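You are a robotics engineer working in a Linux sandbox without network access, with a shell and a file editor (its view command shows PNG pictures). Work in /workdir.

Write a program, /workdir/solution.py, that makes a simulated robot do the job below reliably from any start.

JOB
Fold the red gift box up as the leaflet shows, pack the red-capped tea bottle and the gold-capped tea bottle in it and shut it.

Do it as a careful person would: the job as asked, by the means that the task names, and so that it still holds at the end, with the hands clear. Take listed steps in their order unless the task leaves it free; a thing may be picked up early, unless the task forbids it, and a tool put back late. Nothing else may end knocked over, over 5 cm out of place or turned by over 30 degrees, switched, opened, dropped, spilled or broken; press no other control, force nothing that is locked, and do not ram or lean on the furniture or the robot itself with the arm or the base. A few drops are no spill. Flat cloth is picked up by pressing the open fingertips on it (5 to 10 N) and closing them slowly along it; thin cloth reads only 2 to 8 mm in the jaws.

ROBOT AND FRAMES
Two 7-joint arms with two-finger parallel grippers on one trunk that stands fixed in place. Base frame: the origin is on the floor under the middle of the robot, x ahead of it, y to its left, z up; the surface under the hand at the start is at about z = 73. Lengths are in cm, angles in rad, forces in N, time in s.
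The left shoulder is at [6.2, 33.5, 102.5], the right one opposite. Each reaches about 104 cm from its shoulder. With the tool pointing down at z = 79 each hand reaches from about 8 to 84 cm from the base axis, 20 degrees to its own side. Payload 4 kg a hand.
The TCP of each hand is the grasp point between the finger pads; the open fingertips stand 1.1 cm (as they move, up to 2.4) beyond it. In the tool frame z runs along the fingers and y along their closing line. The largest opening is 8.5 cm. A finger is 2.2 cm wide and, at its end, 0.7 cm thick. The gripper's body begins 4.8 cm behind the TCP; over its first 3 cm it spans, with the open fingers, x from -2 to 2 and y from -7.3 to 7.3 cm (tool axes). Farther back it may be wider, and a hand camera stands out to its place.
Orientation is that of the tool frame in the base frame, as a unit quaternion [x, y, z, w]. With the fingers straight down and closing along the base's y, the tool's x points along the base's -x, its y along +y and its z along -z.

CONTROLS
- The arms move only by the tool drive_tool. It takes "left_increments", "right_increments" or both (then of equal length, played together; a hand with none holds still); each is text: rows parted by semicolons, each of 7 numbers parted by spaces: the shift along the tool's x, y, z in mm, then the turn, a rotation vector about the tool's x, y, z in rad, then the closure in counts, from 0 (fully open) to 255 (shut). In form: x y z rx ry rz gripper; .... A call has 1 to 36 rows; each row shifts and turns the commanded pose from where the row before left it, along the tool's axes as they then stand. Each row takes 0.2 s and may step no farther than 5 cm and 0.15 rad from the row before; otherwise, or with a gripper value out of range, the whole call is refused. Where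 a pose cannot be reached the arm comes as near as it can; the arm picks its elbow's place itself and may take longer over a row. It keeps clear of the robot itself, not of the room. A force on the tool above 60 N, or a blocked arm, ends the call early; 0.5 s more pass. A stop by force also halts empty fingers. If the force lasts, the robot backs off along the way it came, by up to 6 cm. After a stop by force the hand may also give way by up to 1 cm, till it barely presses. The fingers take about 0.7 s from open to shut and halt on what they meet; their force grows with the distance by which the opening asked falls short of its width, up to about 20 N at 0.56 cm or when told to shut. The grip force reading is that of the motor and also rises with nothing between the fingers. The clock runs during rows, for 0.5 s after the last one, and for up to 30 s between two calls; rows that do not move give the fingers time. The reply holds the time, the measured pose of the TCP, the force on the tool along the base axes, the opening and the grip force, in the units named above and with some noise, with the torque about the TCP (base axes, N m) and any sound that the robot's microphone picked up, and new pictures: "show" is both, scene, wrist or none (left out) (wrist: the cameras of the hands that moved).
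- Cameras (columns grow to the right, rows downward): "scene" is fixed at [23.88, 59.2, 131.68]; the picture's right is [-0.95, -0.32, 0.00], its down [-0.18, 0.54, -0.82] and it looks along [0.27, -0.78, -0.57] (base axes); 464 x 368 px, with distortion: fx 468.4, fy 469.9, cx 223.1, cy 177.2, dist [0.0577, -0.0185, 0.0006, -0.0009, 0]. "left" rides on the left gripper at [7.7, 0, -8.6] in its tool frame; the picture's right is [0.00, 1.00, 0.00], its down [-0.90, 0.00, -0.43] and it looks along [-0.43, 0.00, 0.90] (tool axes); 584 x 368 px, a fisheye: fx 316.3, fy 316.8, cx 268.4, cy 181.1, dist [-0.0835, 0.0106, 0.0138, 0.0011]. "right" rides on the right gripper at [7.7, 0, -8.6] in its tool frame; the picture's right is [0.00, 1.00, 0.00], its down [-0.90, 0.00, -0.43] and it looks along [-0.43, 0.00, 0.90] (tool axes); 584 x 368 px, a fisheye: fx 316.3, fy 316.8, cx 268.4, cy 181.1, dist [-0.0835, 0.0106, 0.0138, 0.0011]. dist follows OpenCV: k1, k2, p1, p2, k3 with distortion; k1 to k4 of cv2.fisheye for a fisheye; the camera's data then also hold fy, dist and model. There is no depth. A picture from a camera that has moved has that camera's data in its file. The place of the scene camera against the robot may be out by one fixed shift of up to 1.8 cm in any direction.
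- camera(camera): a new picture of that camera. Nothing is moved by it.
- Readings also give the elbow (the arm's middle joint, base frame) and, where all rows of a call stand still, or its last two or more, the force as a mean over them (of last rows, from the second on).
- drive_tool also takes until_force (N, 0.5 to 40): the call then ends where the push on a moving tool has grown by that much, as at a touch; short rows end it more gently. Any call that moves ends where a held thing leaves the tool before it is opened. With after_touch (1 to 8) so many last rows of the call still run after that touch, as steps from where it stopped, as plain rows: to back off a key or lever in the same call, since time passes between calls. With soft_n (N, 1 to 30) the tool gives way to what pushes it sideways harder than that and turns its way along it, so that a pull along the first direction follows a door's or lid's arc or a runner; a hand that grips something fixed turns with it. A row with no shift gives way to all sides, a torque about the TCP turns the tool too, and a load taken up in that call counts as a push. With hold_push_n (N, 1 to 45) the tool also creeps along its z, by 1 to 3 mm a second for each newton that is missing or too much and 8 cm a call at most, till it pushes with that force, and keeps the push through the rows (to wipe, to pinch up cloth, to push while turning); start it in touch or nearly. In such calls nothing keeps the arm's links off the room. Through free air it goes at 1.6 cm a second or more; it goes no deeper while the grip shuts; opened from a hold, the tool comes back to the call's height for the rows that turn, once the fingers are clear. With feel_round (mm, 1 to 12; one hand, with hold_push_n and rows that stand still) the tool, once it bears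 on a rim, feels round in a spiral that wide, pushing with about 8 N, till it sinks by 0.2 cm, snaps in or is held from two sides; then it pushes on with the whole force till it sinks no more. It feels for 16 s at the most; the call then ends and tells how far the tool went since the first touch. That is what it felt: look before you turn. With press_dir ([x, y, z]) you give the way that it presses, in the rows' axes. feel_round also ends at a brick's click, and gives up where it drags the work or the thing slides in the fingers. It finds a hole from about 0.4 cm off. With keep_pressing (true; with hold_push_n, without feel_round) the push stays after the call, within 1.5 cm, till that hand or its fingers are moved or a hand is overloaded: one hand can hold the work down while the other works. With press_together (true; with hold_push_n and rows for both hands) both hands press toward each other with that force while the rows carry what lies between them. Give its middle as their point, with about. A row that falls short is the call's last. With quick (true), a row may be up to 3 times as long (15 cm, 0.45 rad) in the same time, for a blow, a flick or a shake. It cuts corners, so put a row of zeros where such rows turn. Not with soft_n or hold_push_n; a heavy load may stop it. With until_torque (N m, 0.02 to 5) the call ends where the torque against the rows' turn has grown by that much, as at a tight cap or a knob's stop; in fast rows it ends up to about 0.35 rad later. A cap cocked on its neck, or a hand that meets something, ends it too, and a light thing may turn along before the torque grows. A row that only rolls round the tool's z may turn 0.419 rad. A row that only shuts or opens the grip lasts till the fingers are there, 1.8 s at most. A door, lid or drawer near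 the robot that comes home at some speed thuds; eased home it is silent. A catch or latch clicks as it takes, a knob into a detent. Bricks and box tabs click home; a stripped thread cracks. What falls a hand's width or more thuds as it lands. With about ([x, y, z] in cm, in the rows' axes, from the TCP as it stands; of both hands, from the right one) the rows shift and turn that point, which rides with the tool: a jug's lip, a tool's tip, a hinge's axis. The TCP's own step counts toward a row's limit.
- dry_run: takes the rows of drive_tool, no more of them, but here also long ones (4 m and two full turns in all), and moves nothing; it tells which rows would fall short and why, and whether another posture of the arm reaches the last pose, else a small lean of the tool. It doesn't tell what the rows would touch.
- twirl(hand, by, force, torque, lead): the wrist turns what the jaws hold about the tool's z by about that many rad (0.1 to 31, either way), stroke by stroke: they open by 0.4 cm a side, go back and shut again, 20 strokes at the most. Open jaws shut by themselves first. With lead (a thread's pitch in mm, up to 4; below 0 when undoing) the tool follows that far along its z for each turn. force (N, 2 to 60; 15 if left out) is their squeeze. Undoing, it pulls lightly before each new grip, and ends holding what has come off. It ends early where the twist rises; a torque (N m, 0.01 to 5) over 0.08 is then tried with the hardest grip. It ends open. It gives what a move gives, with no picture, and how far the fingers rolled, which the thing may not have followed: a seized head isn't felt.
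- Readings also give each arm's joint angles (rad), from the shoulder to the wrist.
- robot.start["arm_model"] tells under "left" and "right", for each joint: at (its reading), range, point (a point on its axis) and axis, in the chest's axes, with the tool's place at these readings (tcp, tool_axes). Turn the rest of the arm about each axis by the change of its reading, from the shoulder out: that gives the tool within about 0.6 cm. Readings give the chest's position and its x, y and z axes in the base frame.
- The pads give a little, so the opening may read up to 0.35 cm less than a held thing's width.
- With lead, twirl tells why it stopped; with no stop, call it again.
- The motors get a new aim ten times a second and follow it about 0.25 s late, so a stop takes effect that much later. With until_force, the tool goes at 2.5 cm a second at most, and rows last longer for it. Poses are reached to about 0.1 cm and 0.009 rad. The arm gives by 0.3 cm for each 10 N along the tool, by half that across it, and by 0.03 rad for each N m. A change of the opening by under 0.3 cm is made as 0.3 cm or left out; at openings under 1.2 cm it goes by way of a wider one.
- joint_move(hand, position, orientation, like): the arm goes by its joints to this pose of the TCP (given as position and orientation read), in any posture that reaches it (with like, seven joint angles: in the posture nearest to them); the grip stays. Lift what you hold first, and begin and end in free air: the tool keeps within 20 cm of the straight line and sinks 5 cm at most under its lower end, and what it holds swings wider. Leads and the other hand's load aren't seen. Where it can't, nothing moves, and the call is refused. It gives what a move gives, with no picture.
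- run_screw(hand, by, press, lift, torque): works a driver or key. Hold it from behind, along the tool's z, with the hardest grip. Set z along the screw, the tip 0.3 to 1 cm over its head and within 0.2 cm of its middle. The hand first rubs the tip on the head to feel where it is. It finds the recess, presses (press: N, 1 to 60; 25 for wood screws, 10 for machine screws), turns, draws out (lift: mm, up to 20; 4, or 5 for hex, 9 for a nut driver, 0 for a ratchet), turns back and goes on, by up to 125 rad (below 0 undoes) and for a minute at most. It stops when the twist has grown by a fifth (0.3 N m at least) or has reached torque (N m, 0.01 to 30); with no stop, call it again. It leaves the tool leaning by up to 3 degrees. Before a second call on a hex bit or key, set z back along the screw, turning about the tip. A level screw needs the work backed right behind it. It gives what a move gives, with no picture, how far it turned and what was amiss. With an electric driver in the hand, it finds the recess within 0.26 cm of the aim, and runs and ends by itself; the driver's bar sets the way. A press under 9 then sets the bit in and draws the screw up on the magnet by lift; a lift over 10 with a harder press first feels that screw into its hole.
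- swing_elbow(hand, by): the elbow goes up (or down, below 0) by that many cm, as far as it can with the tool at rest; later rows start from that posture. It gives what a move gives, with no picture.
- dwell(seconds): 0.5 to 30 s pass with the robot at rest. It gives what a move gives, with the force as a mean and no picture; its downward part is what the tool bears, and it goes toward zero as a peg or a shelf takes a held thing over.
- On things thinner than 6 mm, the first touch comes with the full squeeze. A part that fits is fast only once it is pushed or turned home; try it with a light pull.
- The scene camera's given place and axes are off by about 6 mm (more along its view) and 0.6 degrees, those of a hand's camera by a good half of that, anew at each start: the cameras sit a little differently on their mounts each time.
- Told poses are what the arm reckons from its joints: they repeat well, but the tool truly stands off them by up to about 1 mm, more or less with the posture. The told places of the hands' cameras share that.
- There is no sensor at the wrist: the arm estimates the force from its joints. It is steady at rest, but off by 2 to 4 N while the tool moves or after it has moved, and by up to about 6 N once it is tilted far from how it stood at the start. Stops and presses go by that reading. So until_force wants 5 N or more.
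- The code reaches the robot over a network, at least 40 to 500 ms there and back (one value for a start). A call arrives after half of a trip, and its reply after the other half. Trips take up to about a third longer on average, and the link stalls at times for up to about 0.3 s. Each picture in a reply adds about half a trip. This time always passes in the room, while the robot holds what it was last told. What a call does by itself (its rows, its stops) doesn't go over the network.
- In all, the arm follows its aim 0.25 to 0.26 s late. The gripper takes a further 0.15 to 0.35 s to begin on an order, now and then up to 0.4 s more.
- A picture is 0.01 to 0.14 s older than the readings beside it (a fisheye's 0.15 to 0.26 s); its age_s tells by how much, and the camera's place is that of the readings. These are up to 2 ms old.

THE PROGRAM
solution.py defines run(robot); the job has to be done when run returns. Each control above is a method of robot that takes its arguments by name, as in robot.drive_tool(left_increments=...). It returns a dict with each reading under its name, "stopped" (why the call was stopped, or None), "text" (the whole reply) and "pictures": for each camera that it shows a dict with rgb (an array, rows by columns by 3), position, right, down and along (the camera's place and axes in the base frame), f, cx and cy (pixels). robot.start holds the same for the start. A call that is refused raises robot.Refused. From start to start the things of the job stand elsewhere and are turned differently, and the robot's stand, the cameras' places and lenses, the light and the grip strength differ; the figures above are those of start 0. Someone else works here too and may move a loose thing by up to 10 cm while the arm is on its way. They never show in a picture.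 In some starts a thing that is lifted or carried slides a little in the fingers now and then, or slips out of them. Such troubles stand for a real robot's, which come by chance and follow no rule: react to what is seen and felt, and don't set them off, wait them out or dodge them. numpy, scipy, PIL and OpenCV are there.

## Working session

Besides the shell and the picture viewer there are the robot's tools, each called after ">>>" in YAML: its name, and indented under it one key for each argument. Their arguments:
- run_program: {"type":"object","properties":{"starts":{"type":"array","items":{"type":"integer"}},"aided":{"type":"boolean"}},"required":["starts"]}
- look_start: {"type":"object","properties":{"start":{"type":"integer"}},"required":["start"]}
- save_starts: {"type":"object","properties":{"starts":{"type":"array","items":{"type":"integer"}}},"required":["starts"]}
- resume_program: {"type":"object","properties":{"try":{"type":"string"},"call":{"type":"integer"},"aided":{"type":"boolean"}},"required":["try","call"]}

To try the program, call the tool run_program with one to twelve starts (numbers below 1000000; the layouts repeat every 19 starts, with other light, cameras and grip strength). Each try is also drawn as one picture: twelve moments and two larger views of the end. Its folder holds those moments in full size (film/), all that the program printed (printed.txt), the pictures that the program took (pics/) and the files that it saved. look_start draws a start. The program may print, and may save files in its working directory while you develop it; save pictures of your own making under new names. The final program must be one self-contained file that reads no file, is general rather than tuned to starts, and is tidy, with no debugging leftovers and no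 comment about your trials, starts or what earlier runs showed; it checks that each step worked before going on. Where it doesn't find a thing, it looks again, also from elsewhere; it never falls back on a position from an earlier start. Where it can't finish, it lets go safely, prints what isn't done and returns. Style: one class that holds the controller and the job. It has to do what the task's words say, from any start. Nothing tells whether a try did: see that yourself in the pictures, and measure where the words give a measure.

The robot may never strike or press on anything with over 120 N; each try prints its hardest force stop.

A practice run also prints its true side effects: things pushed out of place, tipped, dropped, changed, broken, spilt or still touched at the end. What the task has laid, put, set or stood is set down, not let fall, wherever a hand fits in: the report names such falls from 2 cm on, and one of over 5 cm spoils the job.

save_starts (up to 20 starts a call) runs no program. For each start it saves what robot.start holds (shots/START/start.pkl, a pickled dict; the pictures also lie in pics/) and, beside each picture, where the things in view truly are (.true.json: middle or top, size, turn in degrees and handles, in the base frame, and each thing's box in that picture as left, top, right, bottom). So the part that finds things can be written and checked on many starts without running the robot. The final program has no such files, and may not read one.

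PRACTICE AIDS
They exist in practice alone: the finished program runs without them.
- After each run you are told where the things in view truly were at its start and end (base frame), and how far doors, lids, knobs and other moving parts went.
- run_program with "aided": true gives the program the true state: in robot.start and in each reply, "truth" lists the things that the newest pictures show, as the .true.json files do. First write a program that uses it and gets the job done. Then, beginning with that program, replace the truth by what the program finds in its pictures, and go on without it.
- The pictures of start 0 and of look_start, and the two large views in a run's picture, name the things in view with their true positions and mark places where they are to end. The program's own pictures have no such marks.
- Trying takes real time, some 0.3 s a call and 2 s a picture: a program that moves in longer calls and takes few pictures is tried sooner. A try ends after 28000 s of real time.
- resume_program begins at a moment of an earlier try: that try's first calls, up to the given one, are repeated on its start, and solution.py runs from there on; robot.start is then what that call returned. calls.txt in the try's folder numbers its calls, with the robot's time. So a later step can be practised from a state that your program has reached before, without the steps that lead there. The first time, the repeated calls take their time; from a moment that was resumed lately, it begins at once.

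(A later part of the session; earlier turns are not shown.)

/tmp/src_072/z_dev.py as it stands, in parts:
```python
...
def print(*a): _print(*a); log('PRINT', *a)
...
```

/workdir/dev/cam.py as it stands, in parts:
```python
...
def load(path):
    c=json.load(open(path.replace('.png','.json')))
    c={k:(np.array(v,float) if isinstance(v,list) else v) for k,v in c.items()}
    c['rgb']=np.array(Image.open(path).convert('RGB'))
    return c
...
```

View /workdir/pics/m2.png

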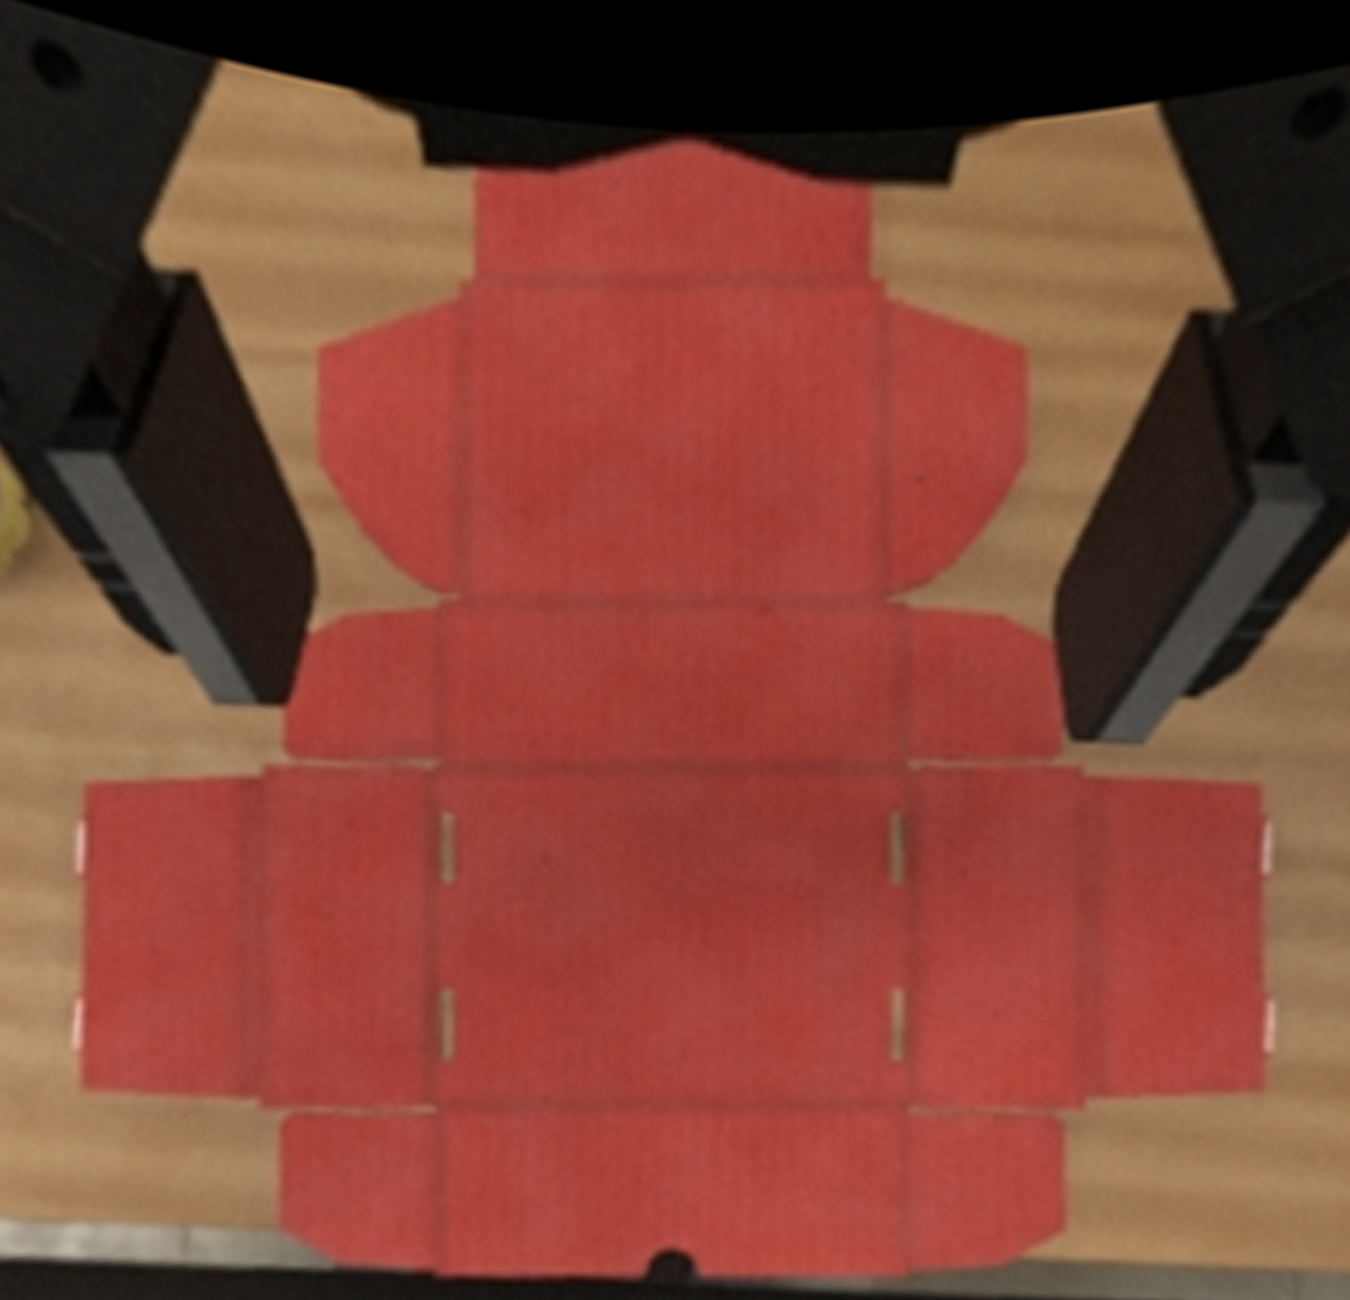

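```bash
cd /workdir; python3 - <<'E'
import glob,json,cv2,numpy as np
best=[]
for f in glob.glob('runs/00[2-6]*/pics/*.json')+glob.glob('shots/*/pics/*scene.json'):
    if 'true' in f: continue
    j=json.load(open(f)); p=np.array(j['position']); a=np.array(j['along'])
    t=np.array([80,-4,86.])-p; d=np.linalg.norm(t); c=t@a/d
    if c>.85: best.append((d/j['f']*316/ max(t[0]/d,.2),f))
best.sort(); print(best[:6])
im=cv2.imread(best[0][1].replace('.json','.png')); cv2.imwrite('pics/leaf.png',cv2.resize(im,None,fx=2.4,fy=2.4,interpolation=cv2.INTER_CUBIC))
E
```

```text
[(np.float64(40.76738938715743), 'runs/002_start0/pics/007_right.json'), (np.float64(41.48717801914866), 'runs/002_start0/pics/008_right.json'), (np.float64(48.90066779708577), 'runs/002_start0/pics/010_right.json'), (np.float64(54.2564830268585), 'runs/002_start0/pics/002_right.json'), (np.float64(59.46394657870365), 'runs/002_start0/pics/006_right.json'), (np.float64(61.246127984594345), 'runs/002_start0/pics/005_right.json')]
```

View /workdir/pics/leaf.png

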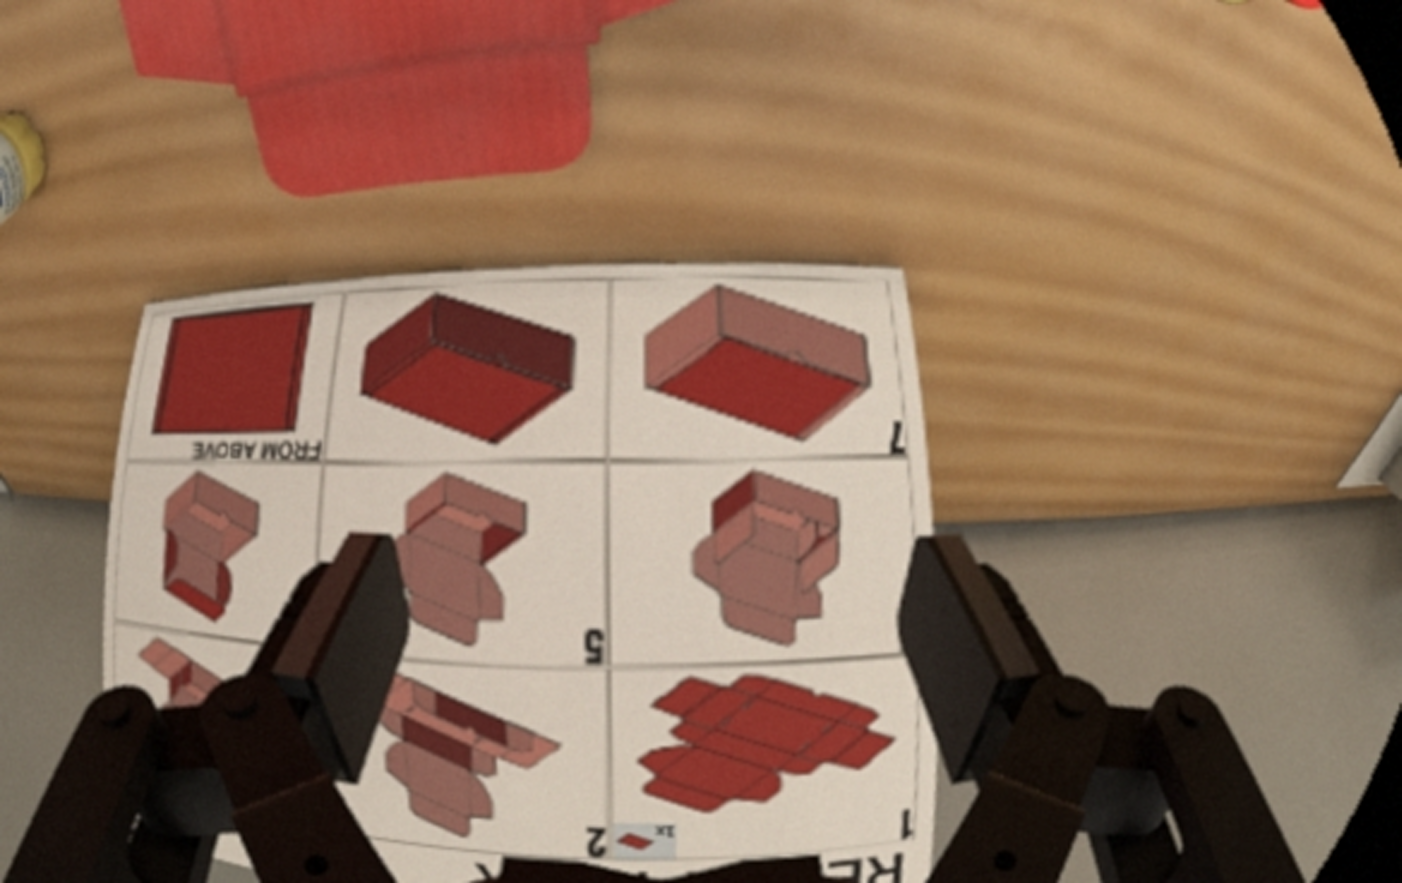

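```bash
cd /workdir; rm -rf dev/src_early_flaps; cp -r src dev/src_early_flaps; cat dev/crease.py | head -30; grep -E 'fold_back_wall|fold_lid_back|brace_walls' runs/077_start893/log.txt | cut -c1-150; grep 'V table' runs/077*/log.txt | cut -c1-60
```

```text
import numpy as np
W={'front wall':18.6,'back wall':18.6,'lid':17,'tuck flap':15.9,'ear':6.15,'wing':12.2,'outer wall':13.4,'wall top':12.8,'inner wall':12.8}
class Crease:
    def __init__(s,sim):
        s.m,s.d,s.qa=sim.m,sim.d,sim.qa; s.j=np.array([s.m.joint(n).id for n in sim.J]); s.dof=s.m.jnt_dofadr[s.j]
        s.w=np.array([[v for k,v in W.items() if n.endswith(k)][0] for n in sim.J])/18.6
        s.top=np.zeros(len(s.j)); s.r=np.zeros(len(s.j)); s.m.dof_frictionloss[s.dof]=.027*s.w
        s.m.dof_solref[s.dof]=[.004,1]; s.m.dof_solimp[s.dof,:2]=[.99,.999]; s.m.dof_armature[s.dof]=3e-5; s.tick()
    def tick(s):
        q=np.degrees(s.d.qpos[s.qa]); s.top=np.maximum(s.top,abs(q))
        for g in (1,-1):
            a=g*q; r=g*s.r; on=a>9
            r=np.where(on,np.maximum(r,.46*(a-10)),r); r=np.where(on&(.59*(a-9)>r),r+(.59*(a-9)-r)*.02/3.5,r); s.r=g*r
        s.m.qpos_spring[s.qa]=np.radians(s.r)
        s.m.jnt_stiffness[s.j]=s.w*np.interp(s.top,[16,25,40,53,68,83,125,180],[1.5,1.3,.85,.56,.42,.34,.25,.22])
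    def state(s): return s.top.copy(),s.r.copy()
    def restore(s,x): s.top,s.r=x[0].copy(),x[1].copy()
[162 412s] fold_back_wall:758 L(-2.0 26.5 2.7) F(0 2 2) o4.00 | 
[163 413s] fold_back_wall:759 L(-2.0 26.6 2.7) F(0 2 2) o0.30 | tuck=87
[166 422s] fold_back_wall:763 L(-2.0 14.7 19.1) F(1 -1 -2) o0.30 | bwall=54 lid=9 tuck=72
[167 426s] fold_back_wall:764 | 
[168 429s] fold_back_wall:765 L(-2.0 23.2 12.0) F(-1 1 2) o0.30 | bwall=27 lid=2 tuck=81
[169 430s] fold_back_wall:766 L(-2.0 23.2 11.9) F(0 -0 1) o4.00 | bwall=23
[170 432s] fold_back_wall:767 L(-2.0 20.1 20.7) F(-1 1 2) o4.00 | 
[171 437s] fold_back_wall:768 L(-1.9 28.0 2.0) F(-0 1 2) | bwall=20 lid=-0 tuck=84
[172 444s] fold_back_wall:770 L(-2.0 0.8 7.1) F(-0 1 4) | bwall=134 fwall=72 lid=4
[173 451s] fold_back_wall:771 | 
[174 455s] fold_back_wall:772 L(-2.0 16.8 14.6) F(0 -1 1) | bwall=76 lid=1
[175 458s] fold_back_wall:773 L(-22.0 17.9 24.0) F(-1 1 0) R(22.0 -1.0 18.0) F(-1 3 2) | 
[267 738s] brace_walls:862 L(-7.1 3.1 9.1) F(-4 3 -4) o6.36 | 
[268 742s] brace_walls:863 L(-7.0 0.5 7.4) F(-2 2 8) o6.40 J7=2.85 | @49.9,0.1,-91 Lbear=86 bwall=92
[269 744s] brace_walls:864 R(-6.0 -11.0 3.5) F(-1 3 1) | 
[270 747s] brace_walls:865 R(-6.0 -7.6 5.5) F(-0 1 0) | fwall=90
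[271 750s] brace_walls:866 L(-7.1 0.5 6.9) F(-5 6 18) o6.33 J7=3.05 | Lbear=83 Lfear=85 Rfear=88 fwall=92
[272 752s] brace_walls:867 R(6.1 -14.0 16.0) F(-2 2 0) | Lbear=86 Lfear=88
[273 757s] fold_lid_back:877 R(-0.9 4.3 12.8) F(0 2 -1) | 
[274 763s] fold_lid_back:878 R(-0.9 12.7 6.0) F(-1 0 5) | @50.0,0.1,-90 Lbear=87 bwall=90 lid=-105
[275 770s] fold_lid_back:879 | 
[276 775s] fold_lid_back:880 R(14.1 -5.9 20.0) F(-1 2 -1) | bwall=92 lid=-67
runs/077_start753/log.txt:    V table 24.5 75.0 {'left': arr
runs/077_start773/log.txt:    V table 34.5 85.0 {'left': arr
runs/077_start793/log.txt:    V table 24.5 75.0 {'left': arr
runs/077_start813/log.txt:    V table 35.0 85.0 {'left': arr
runs/077_start833/log.txt:    V table 25.0 75.0 {'left': arr
runs/077_start853/log.txt:    V table 30.0 79.5 {'left': arr
runs/077_start873/log.txt:    V table 30.0 80.0 {'left': arr
runs/077_start893/log.txt:    V table 20.0 69.5 {'left': arr
runs/077_start913/log.txt:    V table 25.0 75.0 {'left': arr
runs/077_start935/log.txt:    V table 30.0 80.5 {'left': arr
runs/077_start955/log.txt:    V table 29.5 80.0 {'left': arr
runs/077_start978/log.txt:    V table 30.0 80.0 {'left': arr
```

```bash
cd /workdir; grep -h -A12 '"gift box leaflet"' shots/0/pics/*true.json | tr -d ' \n' | cut -c1-500; echo; grep -n 'fold_back_wall\|crease_tuck\|approach' runs/077_start893/log.txt | head -12 | cut -c1-120; grep -E 'take:' runs/077_start893/log.txt | cut -c1-12 | tr '\n' ' '
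```

```text
57:[48 144s] approach:596 L(-0.0 -3.0 16.2) F(1 2 -0) o7.03 | 
67:[56 160s] approach:596 L(-13.0 -16.1 21.9) F(1 2 -0) R(-2.5 2.0 19.9) F(-0 -0 3) | 
94:[80 215s] approach:596 L(-5.0 -8.9 16.0) F(-1 0 -1) o4.00 | 
106:[90 247s] approach:596 L(-14.0 30.0 14.0) F(-1 1 1) R(6.0 8.1 20.1) F(1 2 0) | 
126:[108 290s] crease_tuck:731 L(-16.0 26.0 18.0) F(-1 2 -0) R(-2.0 18.3 14.8) F(0 1 1) | 
132:[113 304s] approach:596 L(-17.0 21.5 16.0) F(-2 1 1) R(9.0 18.0 16.0) F(0 1 2) o6.99 | 
160:[137 357s] approach:596 L(-9.0 18.0 16.0) F(-2 3 0) o7.03 R(17.0 21.6 16.0) F(-1 -0 0) | 
188:[161 410s] approach:596 L(-2.0 26.8 12.1) F(0 3 -1) o4.00 R(18.0 -0.9 18.0) F(-1 4 4) J4=2.33 | 
190:[162 412s] fold_back_wall:758 L(-2.0 26.5 2.7) F(0 2 2) o4.00 | 
191:[163 413s] fold_back_wall:759 L(-2.0 26.6 2.7) F(0 2 2) o0.30 | tuck=87
194:[166 422s] fold_back_wall:763 L(-2.0 14.7 19.1) F(1 -1 -2) o0.30 | bwall=54 lid=9 tuck=72
195:[167 426s] fold_back_wall:764 | 
[7 21s] take [11 33s] tak [15 55s] tak [19 71s] tak [31 100s] ta [43 127s] ta [47 141s] ta [55 158s] ta [79 211s] ta [89 243s] ta [112 300s] t [136 353s] t [160 406s] t [179 464s] t [189 491s] t [206 552s] t [223 618s] t [247 675s] t [265 731s] t [279 782s] t [309 845s] t [333 902s] t [351 959s] t [385 1036s]  [397 1060s]  [410 1087s]  [421 1115s]  [433 1141s]  [446 1167s]  [457 1194s]  [469 1226s]  [487 1280s]  
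```

```bash
cd /workdir && wc -l src/*.py && cat src/a_head.py src/b_arm.py
```

```text
  233 src/a_head.py
  130 src/b_arm.py
  265 src/c_see.py
  383 src/d_fold.py
  113 src/e_bottle.py
  107 src/f_job.py
   15 src/r.py
   82 src/z_dev.py
 1328 total
"""Fold the red gift box, pack the two tea bottles in it and shut it.

Lengths are in cm and angles in degrees. Work on the box is planned in the box frame: its origin lies on the table
under the middle of the box's bottom, u runs to the right along the front wall, v towards the lid and z up.
A key is a goal for one hand: (place of the TCP, rotation of the tool, closure), in the base frame.
"""
import re
from operator import itemgetter
from types import SimpleNamespace

import cv2
import numpy as np
from scipy.ndimage import distance_transform_edt, map_coordinates
from scipy.optimize import least_squares
from scipy.spatial.transform import Rotation

X, Y, Z = np.eye(3)
SCORE = itemgetter(0)
SIDE = {'left': -1, 'right': 1}                 # each hand works the end of the box that has its name
OTHER = {'left': 'right', 'right': 'left'}
TABLE = 73.
PLATFORM = 17.5                                 # the card has to stay ahead of the robot's platform
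SHOULDER = {'left': (6.2, 33.5), 'right': (6.2, -33.5)}
POSTURE = [-.2, .4, -.4, 1.5, .15, 1.3, -.5]    # elbow up, wrist not flipped
CAMERA = np.array([7.7, 0, -8.6])               # in the tool frame
OPEN = 8.5
MOST_ROWS = 36
BOARD = .28
MID = BOARD / 2
LOCKED = ('outer wall', 'wall top', 'inner wall', 'back ear', 'front ear')
CAP_HEIGHT, CAP_WIDTH, BOTTLE_HEIGHT, BOTTLE_RADIUS = 14.2, 4., 15., 2.85
LOW, HIGH = 1.6, 9.5                            # a bottle is carried this high over the table, and over a wall


def unit(vector):
    return np.asarray(vector, float) / np.linalg.norm(vector)


def rot(axis, angle):
    return cv2.Rodrigues(unit(axis) * np.radians(angle))[0]


def wrap(angle):
    return (angle + 180) % 360 - 180


def lean(angle, u, v):
    """Direction of fingers that lean from straight down by the angle, their tips towards (u, v)."""
    return unit([u, v, 0]) * np.sin(np.radians(angle)) - Z * np.cos(np.radians(angle))


def tilt(u, v):
    """Direction of the fingers of a hand that stands off by (u, v) for each cm of its height."""
    return unit([-u, -v, -1])


def aim(heading, fingers=-Z):
    """Rotation of the tool: its camera side turned from +v by the heading, then leaned onto the fingers' direction."""
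    upright = rot(Z, heading) @ np.column_stack([Y, X, -Z])
    axis = np.cross(-Z, fingers)
    if np.linalg.norm(axis) < 1e-9:
        return upright
    return rot(axis, np.degrees(np.arccos(-unit(fingers)[2]))) @ upright


def between(hand, start, end, share):
    """The key part of the way from one to another. The wrist rolls the way that avoids its stop."""
    middle = 30 * SIDE[hand] - 90
    headings = []
    for _, turn, _ in (start, end):
        x = aim(0, turn[:, 2]).T @ turn[:, 0]
        headings.append(middle + wrap(np.degrees(np.arctan2(-x[1], x[0])) - middle))
    weights = np.array([1 - share, share])
    return weights @ [start[0], end[0]], aim(weights @ headings, weights @ [start[1][:, 2], end[1][:, 2]]), end[2]


def closure(opening):
    return int(np.clip(round(255 * (1 - opening / OPEN)), 0, 255))


def overhang(opening):
    """How far the fingertips stand beyond the TCP."""
    return np.sqrt(5.75 ** 2 - (opening / 2 - .56) ** 2) - 3.3


def depth(turn, direction, opening=0):
    """How far the corners of the fingertips reach beyond their middle in a direction."""
    corners = np.array([[1.1, opening / 2 + .72, 0], [.7, opening / 2 + 1.3, -.55]])
    along = turn.T @ direction
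    return max(corners @ [abs(along[0]), abs(along[1]), along[2]])


def raised(key, height):
    return key[0] + height * Z, key[1], key[2]


def lifted(key, height):
    """The key, raised if need be to a height over the table."""
    return raised(key, max(0., TABLE + height - key[0][2]))


def gripping(key, opening=0):
    return key[0], key[1], closure(opening)


def viewpoint(eye, target, heading=-90):
    """The key that puts the hand's camera at the eye and the target where the fingers don't hide it."""
    turn = aim(heading, unit(np.subtract(target, eye))) @ rot(Y, 14.4)
    return eye - turn @ CAMERA, turn, closure(0)


def side_viewpoints(x):
    """Keys from which each hand's camera overlooks its side of the table."""
    return {hand: viewpoint(np.array([x, -33 * side, TABLE + 51]), [x + 10, -38 * side, TABLE])
            for hand, side in SIDE.items()}


def trace(corners):
    """Points along a flat outline, about a centimetre apart."""
    corners = np.array([(u, v, MID) for u, v in corners])
    return np.vstack([np.linspace(start, end, int(np.linalg.norm(end - start)) + 1, endpoint=False)
                      for start, end in zip(corners, np.roll(corners, -1, axis=0))])


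def make_panels():
    """The flat blank, as name: (parent, point on the hinge, hinge axis, outline)."""
    def whole(half):
        return half + [(-u, v) for u, v in half[::-1]]

    panels = {
        'bottom': (None, (0, 0), X, whole([(9.62, -6.7), (9.62, 6.7)])),
        'front wall': ('bottom', (0, -6.7), -X, whole([(9.3, -13.35), (9.3, -6.7)])),
        'back wall': ('bottom', (0, 6.7), X, whole([(9.3, 6.7), (9.3, 13.4)])),
        'lid': ('back wall', (0, 13.4), X, whole([(8.5, 13.4), (8.5, 26.45)])),
        'tuck': ('lid', (0, 26.45), X, whole([(7.95, 26.45), (7.95, 31.2), (7.5, 32.1), (6.6, 32.5)]))}
    ear = [(9.3, 7.05), (15.2, 7.1), (15.5, 7.4), (15.5, 11.6), (13.3, 13), (9.3, 13.2)]
    for end, side in SIDE.items():
        for name, parent, outline in (
                ('outer wall', 'bottom', [(9.62, -6.75), (16.33, -6.75), (16.33, 6.75), (9.62, 6.75)]),
                ('wall top', end + ' outer wall', [(16.33, -6.4), (17.02, -6.4), (17.02, 6.4), (16.33, 6.4)]),
                ('inner wall', end + ' wall top', [(17.02, -6.4), (23.55, -6.1), (23.55, 6.1), (17.02, 6.4)]),
                ('back ear', 'back wall', ear),
                ('front ear', 'front wall', [(u, -v) for u, v in ear]),
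                ('wing', 'lid', [(8.5, 13.7), (10, 14.1), (12.4, 16.4), (14.1, 19.2), (14.1, 23.8), (8.5, 25.9)])):
            outline = [(side * u, v) for u, v in outline]
            panels[f'{end} {name}'] = (parent, outline[0], -side * Y, outline)
    return {name: (parent, np.array([*pivot, MID]), axis, trace(outline))
            for name, (parent, pivot, axis, outline) in panels.items()}


PANELS = make_panels()
BREAKS = np.cumsum([len(outline) for *_, outline in PANELS.values()])[:-1]


def swing(pivot, axis, angle, point, normal=-Z):
    """A point and a normal, turned about a hinge."""
    turn = rot(axis, angle)
    return pivot + turn @ np.subtract(point, pivot), turn @ normal


def folded(panel, angles, point, normal=-Z):
    """Where a point of the flat blank and its normal go when the panel, its parent and so on turn by the angles."""
    for angle in angles:
        panel, pivot, axis, _ = PANELS[panel]
        point, normal = swing(pivot, axis, angle, point, normal)
    return point, normal


def outlines(angles):
    """The outlines of the panels in the box frame, with the hinges at these angles."""
    frames, result = {None: (np.eye(3), np.zeros(3))}, []
    for angle, (name, (parent, pivot, axis, outline)) in zip(angles, PANELS.items()):
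        (turn, shift), fold = frames[parent], rot(axis, angle)
        turn, shift = frames[name] = turn @ fold, shift + turn @ (pivot - fold @ pivot)
        result.append(outline @ turn.T + shift)
    return np.vstack(result)


def silhouette(pixels, shape):
    """The mask that the panels cover, from the pixels of their outlines."""
    mask = np.zeros(shape, np.uint8)
    for loop in np.split(np.round(16 * pixels).astype(np.int32), BREAKS):
        cv2.fillPoly(mask, [loop], 1, shift=4)
    return mask > 0


def climb(score, state, steps, levels):
    """Hill-climb a score along each coordinate, with ever smaller steps; returns the best score and its state."""
    best = score(state)
    for scale in .5 ** np.arange(levels):
        moves, before = np.diag(scale * np.asarray(steps, float))[np.flatnonzero(steps)], None
        while best != before:
            before = best
            for move in moves:
                best, state = max((best, state), *[(score(trial), trial) for trial in (state + move, state - move)],
                                  key=SCORE)
    return best, state


def sample(image, pixels):
    """An image's values at pixels, 0 beyond its border."""
    return map_coordinates(image, [pixels[..., 1], pixels[..., 0]], output=float, order=1)


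def ramp(values, zero, one):
    return np.clip((values - zero) / (one - zero), 0, 1)


def grid(*axes):
    """All combinations of the values along the axes."""
    return np.stack(np.meshgrid(*axes, indexing='ij'), axis=-1).astype(float)


def rings(*sections):
    """Points round an upright bottle, from its middle, and their normals; a section is (radius, height, slope)."""
    turns = Rotation.from_rotvec(np.outer(np.linspace(0, 2 * np.pi, 12, endpoint=False), Z))
    return (np.vstack([turns.apply([radius, 0, height - BOTTLE_HEIGHT / 2]) for radius, height, _ in sections]),
            np.vstack([turns.apply(rot(Y, -slope) @ X) for *_, slope in sections]))


def bottle_points(poses, part):
    """A part's points and normals for bottles at poses: x and y of the middle, tilt (0 or 90) and heading."""
    turns = Rotation.from_euler('yz', poses[:, 2:], degrees=True).inv().as_matrix()
    middles = np.column_stack([poses[:, :2], TABLE + np.where(poses[:, 2], BOTTLE_RADIUS, BOTTLE_HEIGHT / 2)])
    return middles[:, None] + part[0] @ turns, part[1] @ turns


CAP = rings((1.8, 15, 90), (1.9, 13.6, 0))
TEA = rings((2.3, 12.2, 45), (2.7, 11.3, 25), (2.6, 1, 0))
BODY = rings(*[(2.6, height, 0) for height in (3, 5.5, 8)])
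CELLS = grid(np.arange(10, 100, .5), np.arange(-70, 70, .5), [TABLE])[:, :, 0]


class GiftBoxPacker:
    """Moves the arms, finds the things and does the job. A step that goes wrong raises RuntimeError."""

    def __init__(self, robot):
        self.robot = robot
        self.readings = robot.start
        self.goal = {hand: (*self.pose(hand), closure(robot.start[hand + '_opening'])) for hand in SIDE}
        self.clicks = 0
        self.place = np.array([48., 0., -90.])              # x, y and yaw of the box frame
        self.folds = dict.fromkeys(PANELS, 0.)
        self.mounts = {hand: np.zeros(6) for hand in SIDE}  # shift and turn of each camera on its mount
        self.bottles = {}                                   # x, y, tilt and heading of each
        self.room = None                                    # free room round each cell of the table
        self.near = self.far = None                         # x of the table's edge and of the leaflet's stand

    # ------------------------------------------------------------------ the arms

    def pose(self, hand):
        turn = Rotation.from_quat(self.readings[hand + '_orientation']).as_matrix()
        return np.array(self.readings[hand + '_position'], float), turn

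    def opening(self, hand):
        return self.readings[hand + '_opening']

    def force(self, hand):
        return np.array(self.readings[hand + '_contact_force'], float)

    def to_base(self, points, place=None):
        x, y, yaw = self.place if place is None else place
        return np.asarray(points, float) @ rot(Z, yaw).T + [x, y, TABLE]

    def key(self, tip, turn, opening=0, offset=(0, 0, 0), place=None):
        """The key that puts the middle of the fingertips, or a point that far off it, at a spot in the box frame."""
        turn = rot(Z, (self.place if place is None else place)[2]) @ turn
        return self.to_base(tip, place) - turn @ (offset + overhang(opening) * Z), turn, closure(opening)

    def against(self, point, normal, turn, press=0.):
        """The key that sets the shut fingertips against a face."""
        return self.key(point + normal * (depth(turn, -normal) - press), turn)

    def move(self, hand, *keys, **options):
        self.drive({hand: keys}, **options)

    def drive(self, paths, step=4., turn=.14, still=0, **options):
        """Lead hands through their keys together, in rows of at most `step` cm and `turn` rad, then `still` rows."""
        rows = {hand: [self.goal[hand]] for hand in paths}
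        for i in range(max(map(len, paths.values()))):
            legs = {hand: (rows[hand][-1], keys[min(i, len(keys) - 1)]) for hand, keys in paths.items()}
            count = 1
            for hand, (start, end) in legs.items():
                turns = Rotation.from_matrix([between(hand, start, end, share)[1] for share in np.linspace(0, 1, 9)])
                sweep = 8 * (turns[:-1].inv() * turns[1:]).magnitude().max()
                count = max(count, int(np.ceil(max(np.linalg.norm(end[0] - start[0]) / step, sweep / turn) - 1e-6)))
            for hand, (start, end) in legs.items():
                rows[hand] += [between(hand, start, end, j / count) for j in range(1, count + 1)]
        self.play({hand: keys[1:] + keys[-1:] * still for hand, keys in rows.items()}, **options)

    def play(self, rows, show='none', exact=True, loaded=False, patience=12, **options):
        """Send rows of keys as increments, and go on where a call ends early for a harmless reason."""
        count = max(map(len, rows.values()))
        increments = {}
        for hand, keys in rows.items():
            lines = []
            for (position, turn, _), key in zip([self.goal[hand], *keys], keys[:MOST_ROWS]):
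                row = [*turn.T @ (key[0] - position) * 10, *Rotation.from_matrix(turn.T @ key[1]).as_rotvec()]
                lines.append(' '.join(f'{value:.5f}' for value in row) + f' {key[2]}')
            increments[hand + '_increments'] = '; '.join(lines)
        try:
            self.note(self.robot.drive_tool(show=show if count <= MOST_ROWS else 'none', **increments, **options))
        except self.robot.Refused as refusal:
            raise RuntimeError(f'a move was refused ({refusal})') from refusal
        stop = self.readings['stopped'] or ''
        stopped = re.search(r'row (\d+)', stop)
        short = re.search(r'out of reach.*?row (\d+).*?short by ([\d.]+) cm and ([\d.]+) rad', self.readings['text'])
        done = int((stopped or short)[1]) if stopped or short else min(count, MOST_ROWS)
        self.goal.update({hand: keys[min(done, count) - 1] for hand, keys in rows.items()})
        self.resync(SIDE if stop else rows if short else ())
        if 'as was asked' in stop:
            return
        if 'left the tool' in stop and not loaded:              # card that springs off a finger counts as that, too
            done -= 1
        elif stop:
            raise RuntimeError(stop)
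        elif short and exact and (float(short[2]) > 1 or float(short[3]) > .15):
            raise RuntimeError('a pose was out of reach')
        if done < count and patience:
            rest = {hand: keys[done:] for hand, keys in rows.items()}
            self.drive(rest, show=show, exact=exact, loaded=loaded, patience=patience - 1, **options)

    def note(self, readings):
        self.readings = readings
        self.clicks += ' '.join(re.findall(r'heard:.*', readings['text'])).count('click')

    def resync(self, hands):
        """After a stop, the robot counts increments from where the hands are."""
        self.goal.update({hand: (*self.pose(hand), self.goal[hand][2]) for hand in hands})

    def wait(self, seconds):
        self.note(self.robot.dwell(seconds=seconds))

    def rise(self, keys):
        """Bring hands to keys high over the table, straight up at first."""
        self.drive({hand: [lifted(self.goal[hand], 24), key] for hand, key in keys.items()}, exact=False)

    def straighten(self, keys):
        """Take up keys in free air with the arms in their usual posture."""
        for hand, (position, turn, grip) in keys.items():
            for shift in (0 * X, 5 * X, 6 * Z, 8 * (X + Z)):
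                try:
                    self.note(self.robot.joint_move(hand=hand, position=list(position + shift), like=POSTURE,
                                                    orientation=list(Rotation.from_matrix(turn).as_quat())))
                except self.robot.Refused:
                    continue
                self.goal[hand] = (position + shift, turn, grip)
                self.resync(SIDE if self.readings['stopped'] else ())
                break

    def withdraw(self):
        """Let go of what the fingers hold and take both hands back and up from the work."""
        paths = {}
        for hand, key in self.goal.items():
            if self.opening(hand) > .15:
                key = gripping(key, OPEN if self.opening(hand) < 3 else self.opening(hand) + 2)
            back = (key[0] + 3 * (Z - key[1][:, 2]), *key[1:])
            paths[hand] = [key] * 7 + ([back, raised(back, 14)] if key[0][2] < TABLE + 20 else [])
        try:
            self.drive(paths, step=1.5, exact=False)
        except RuntimeError as trouble:
            print(f'The hands could not withdraw fully: {trouble}.')
```

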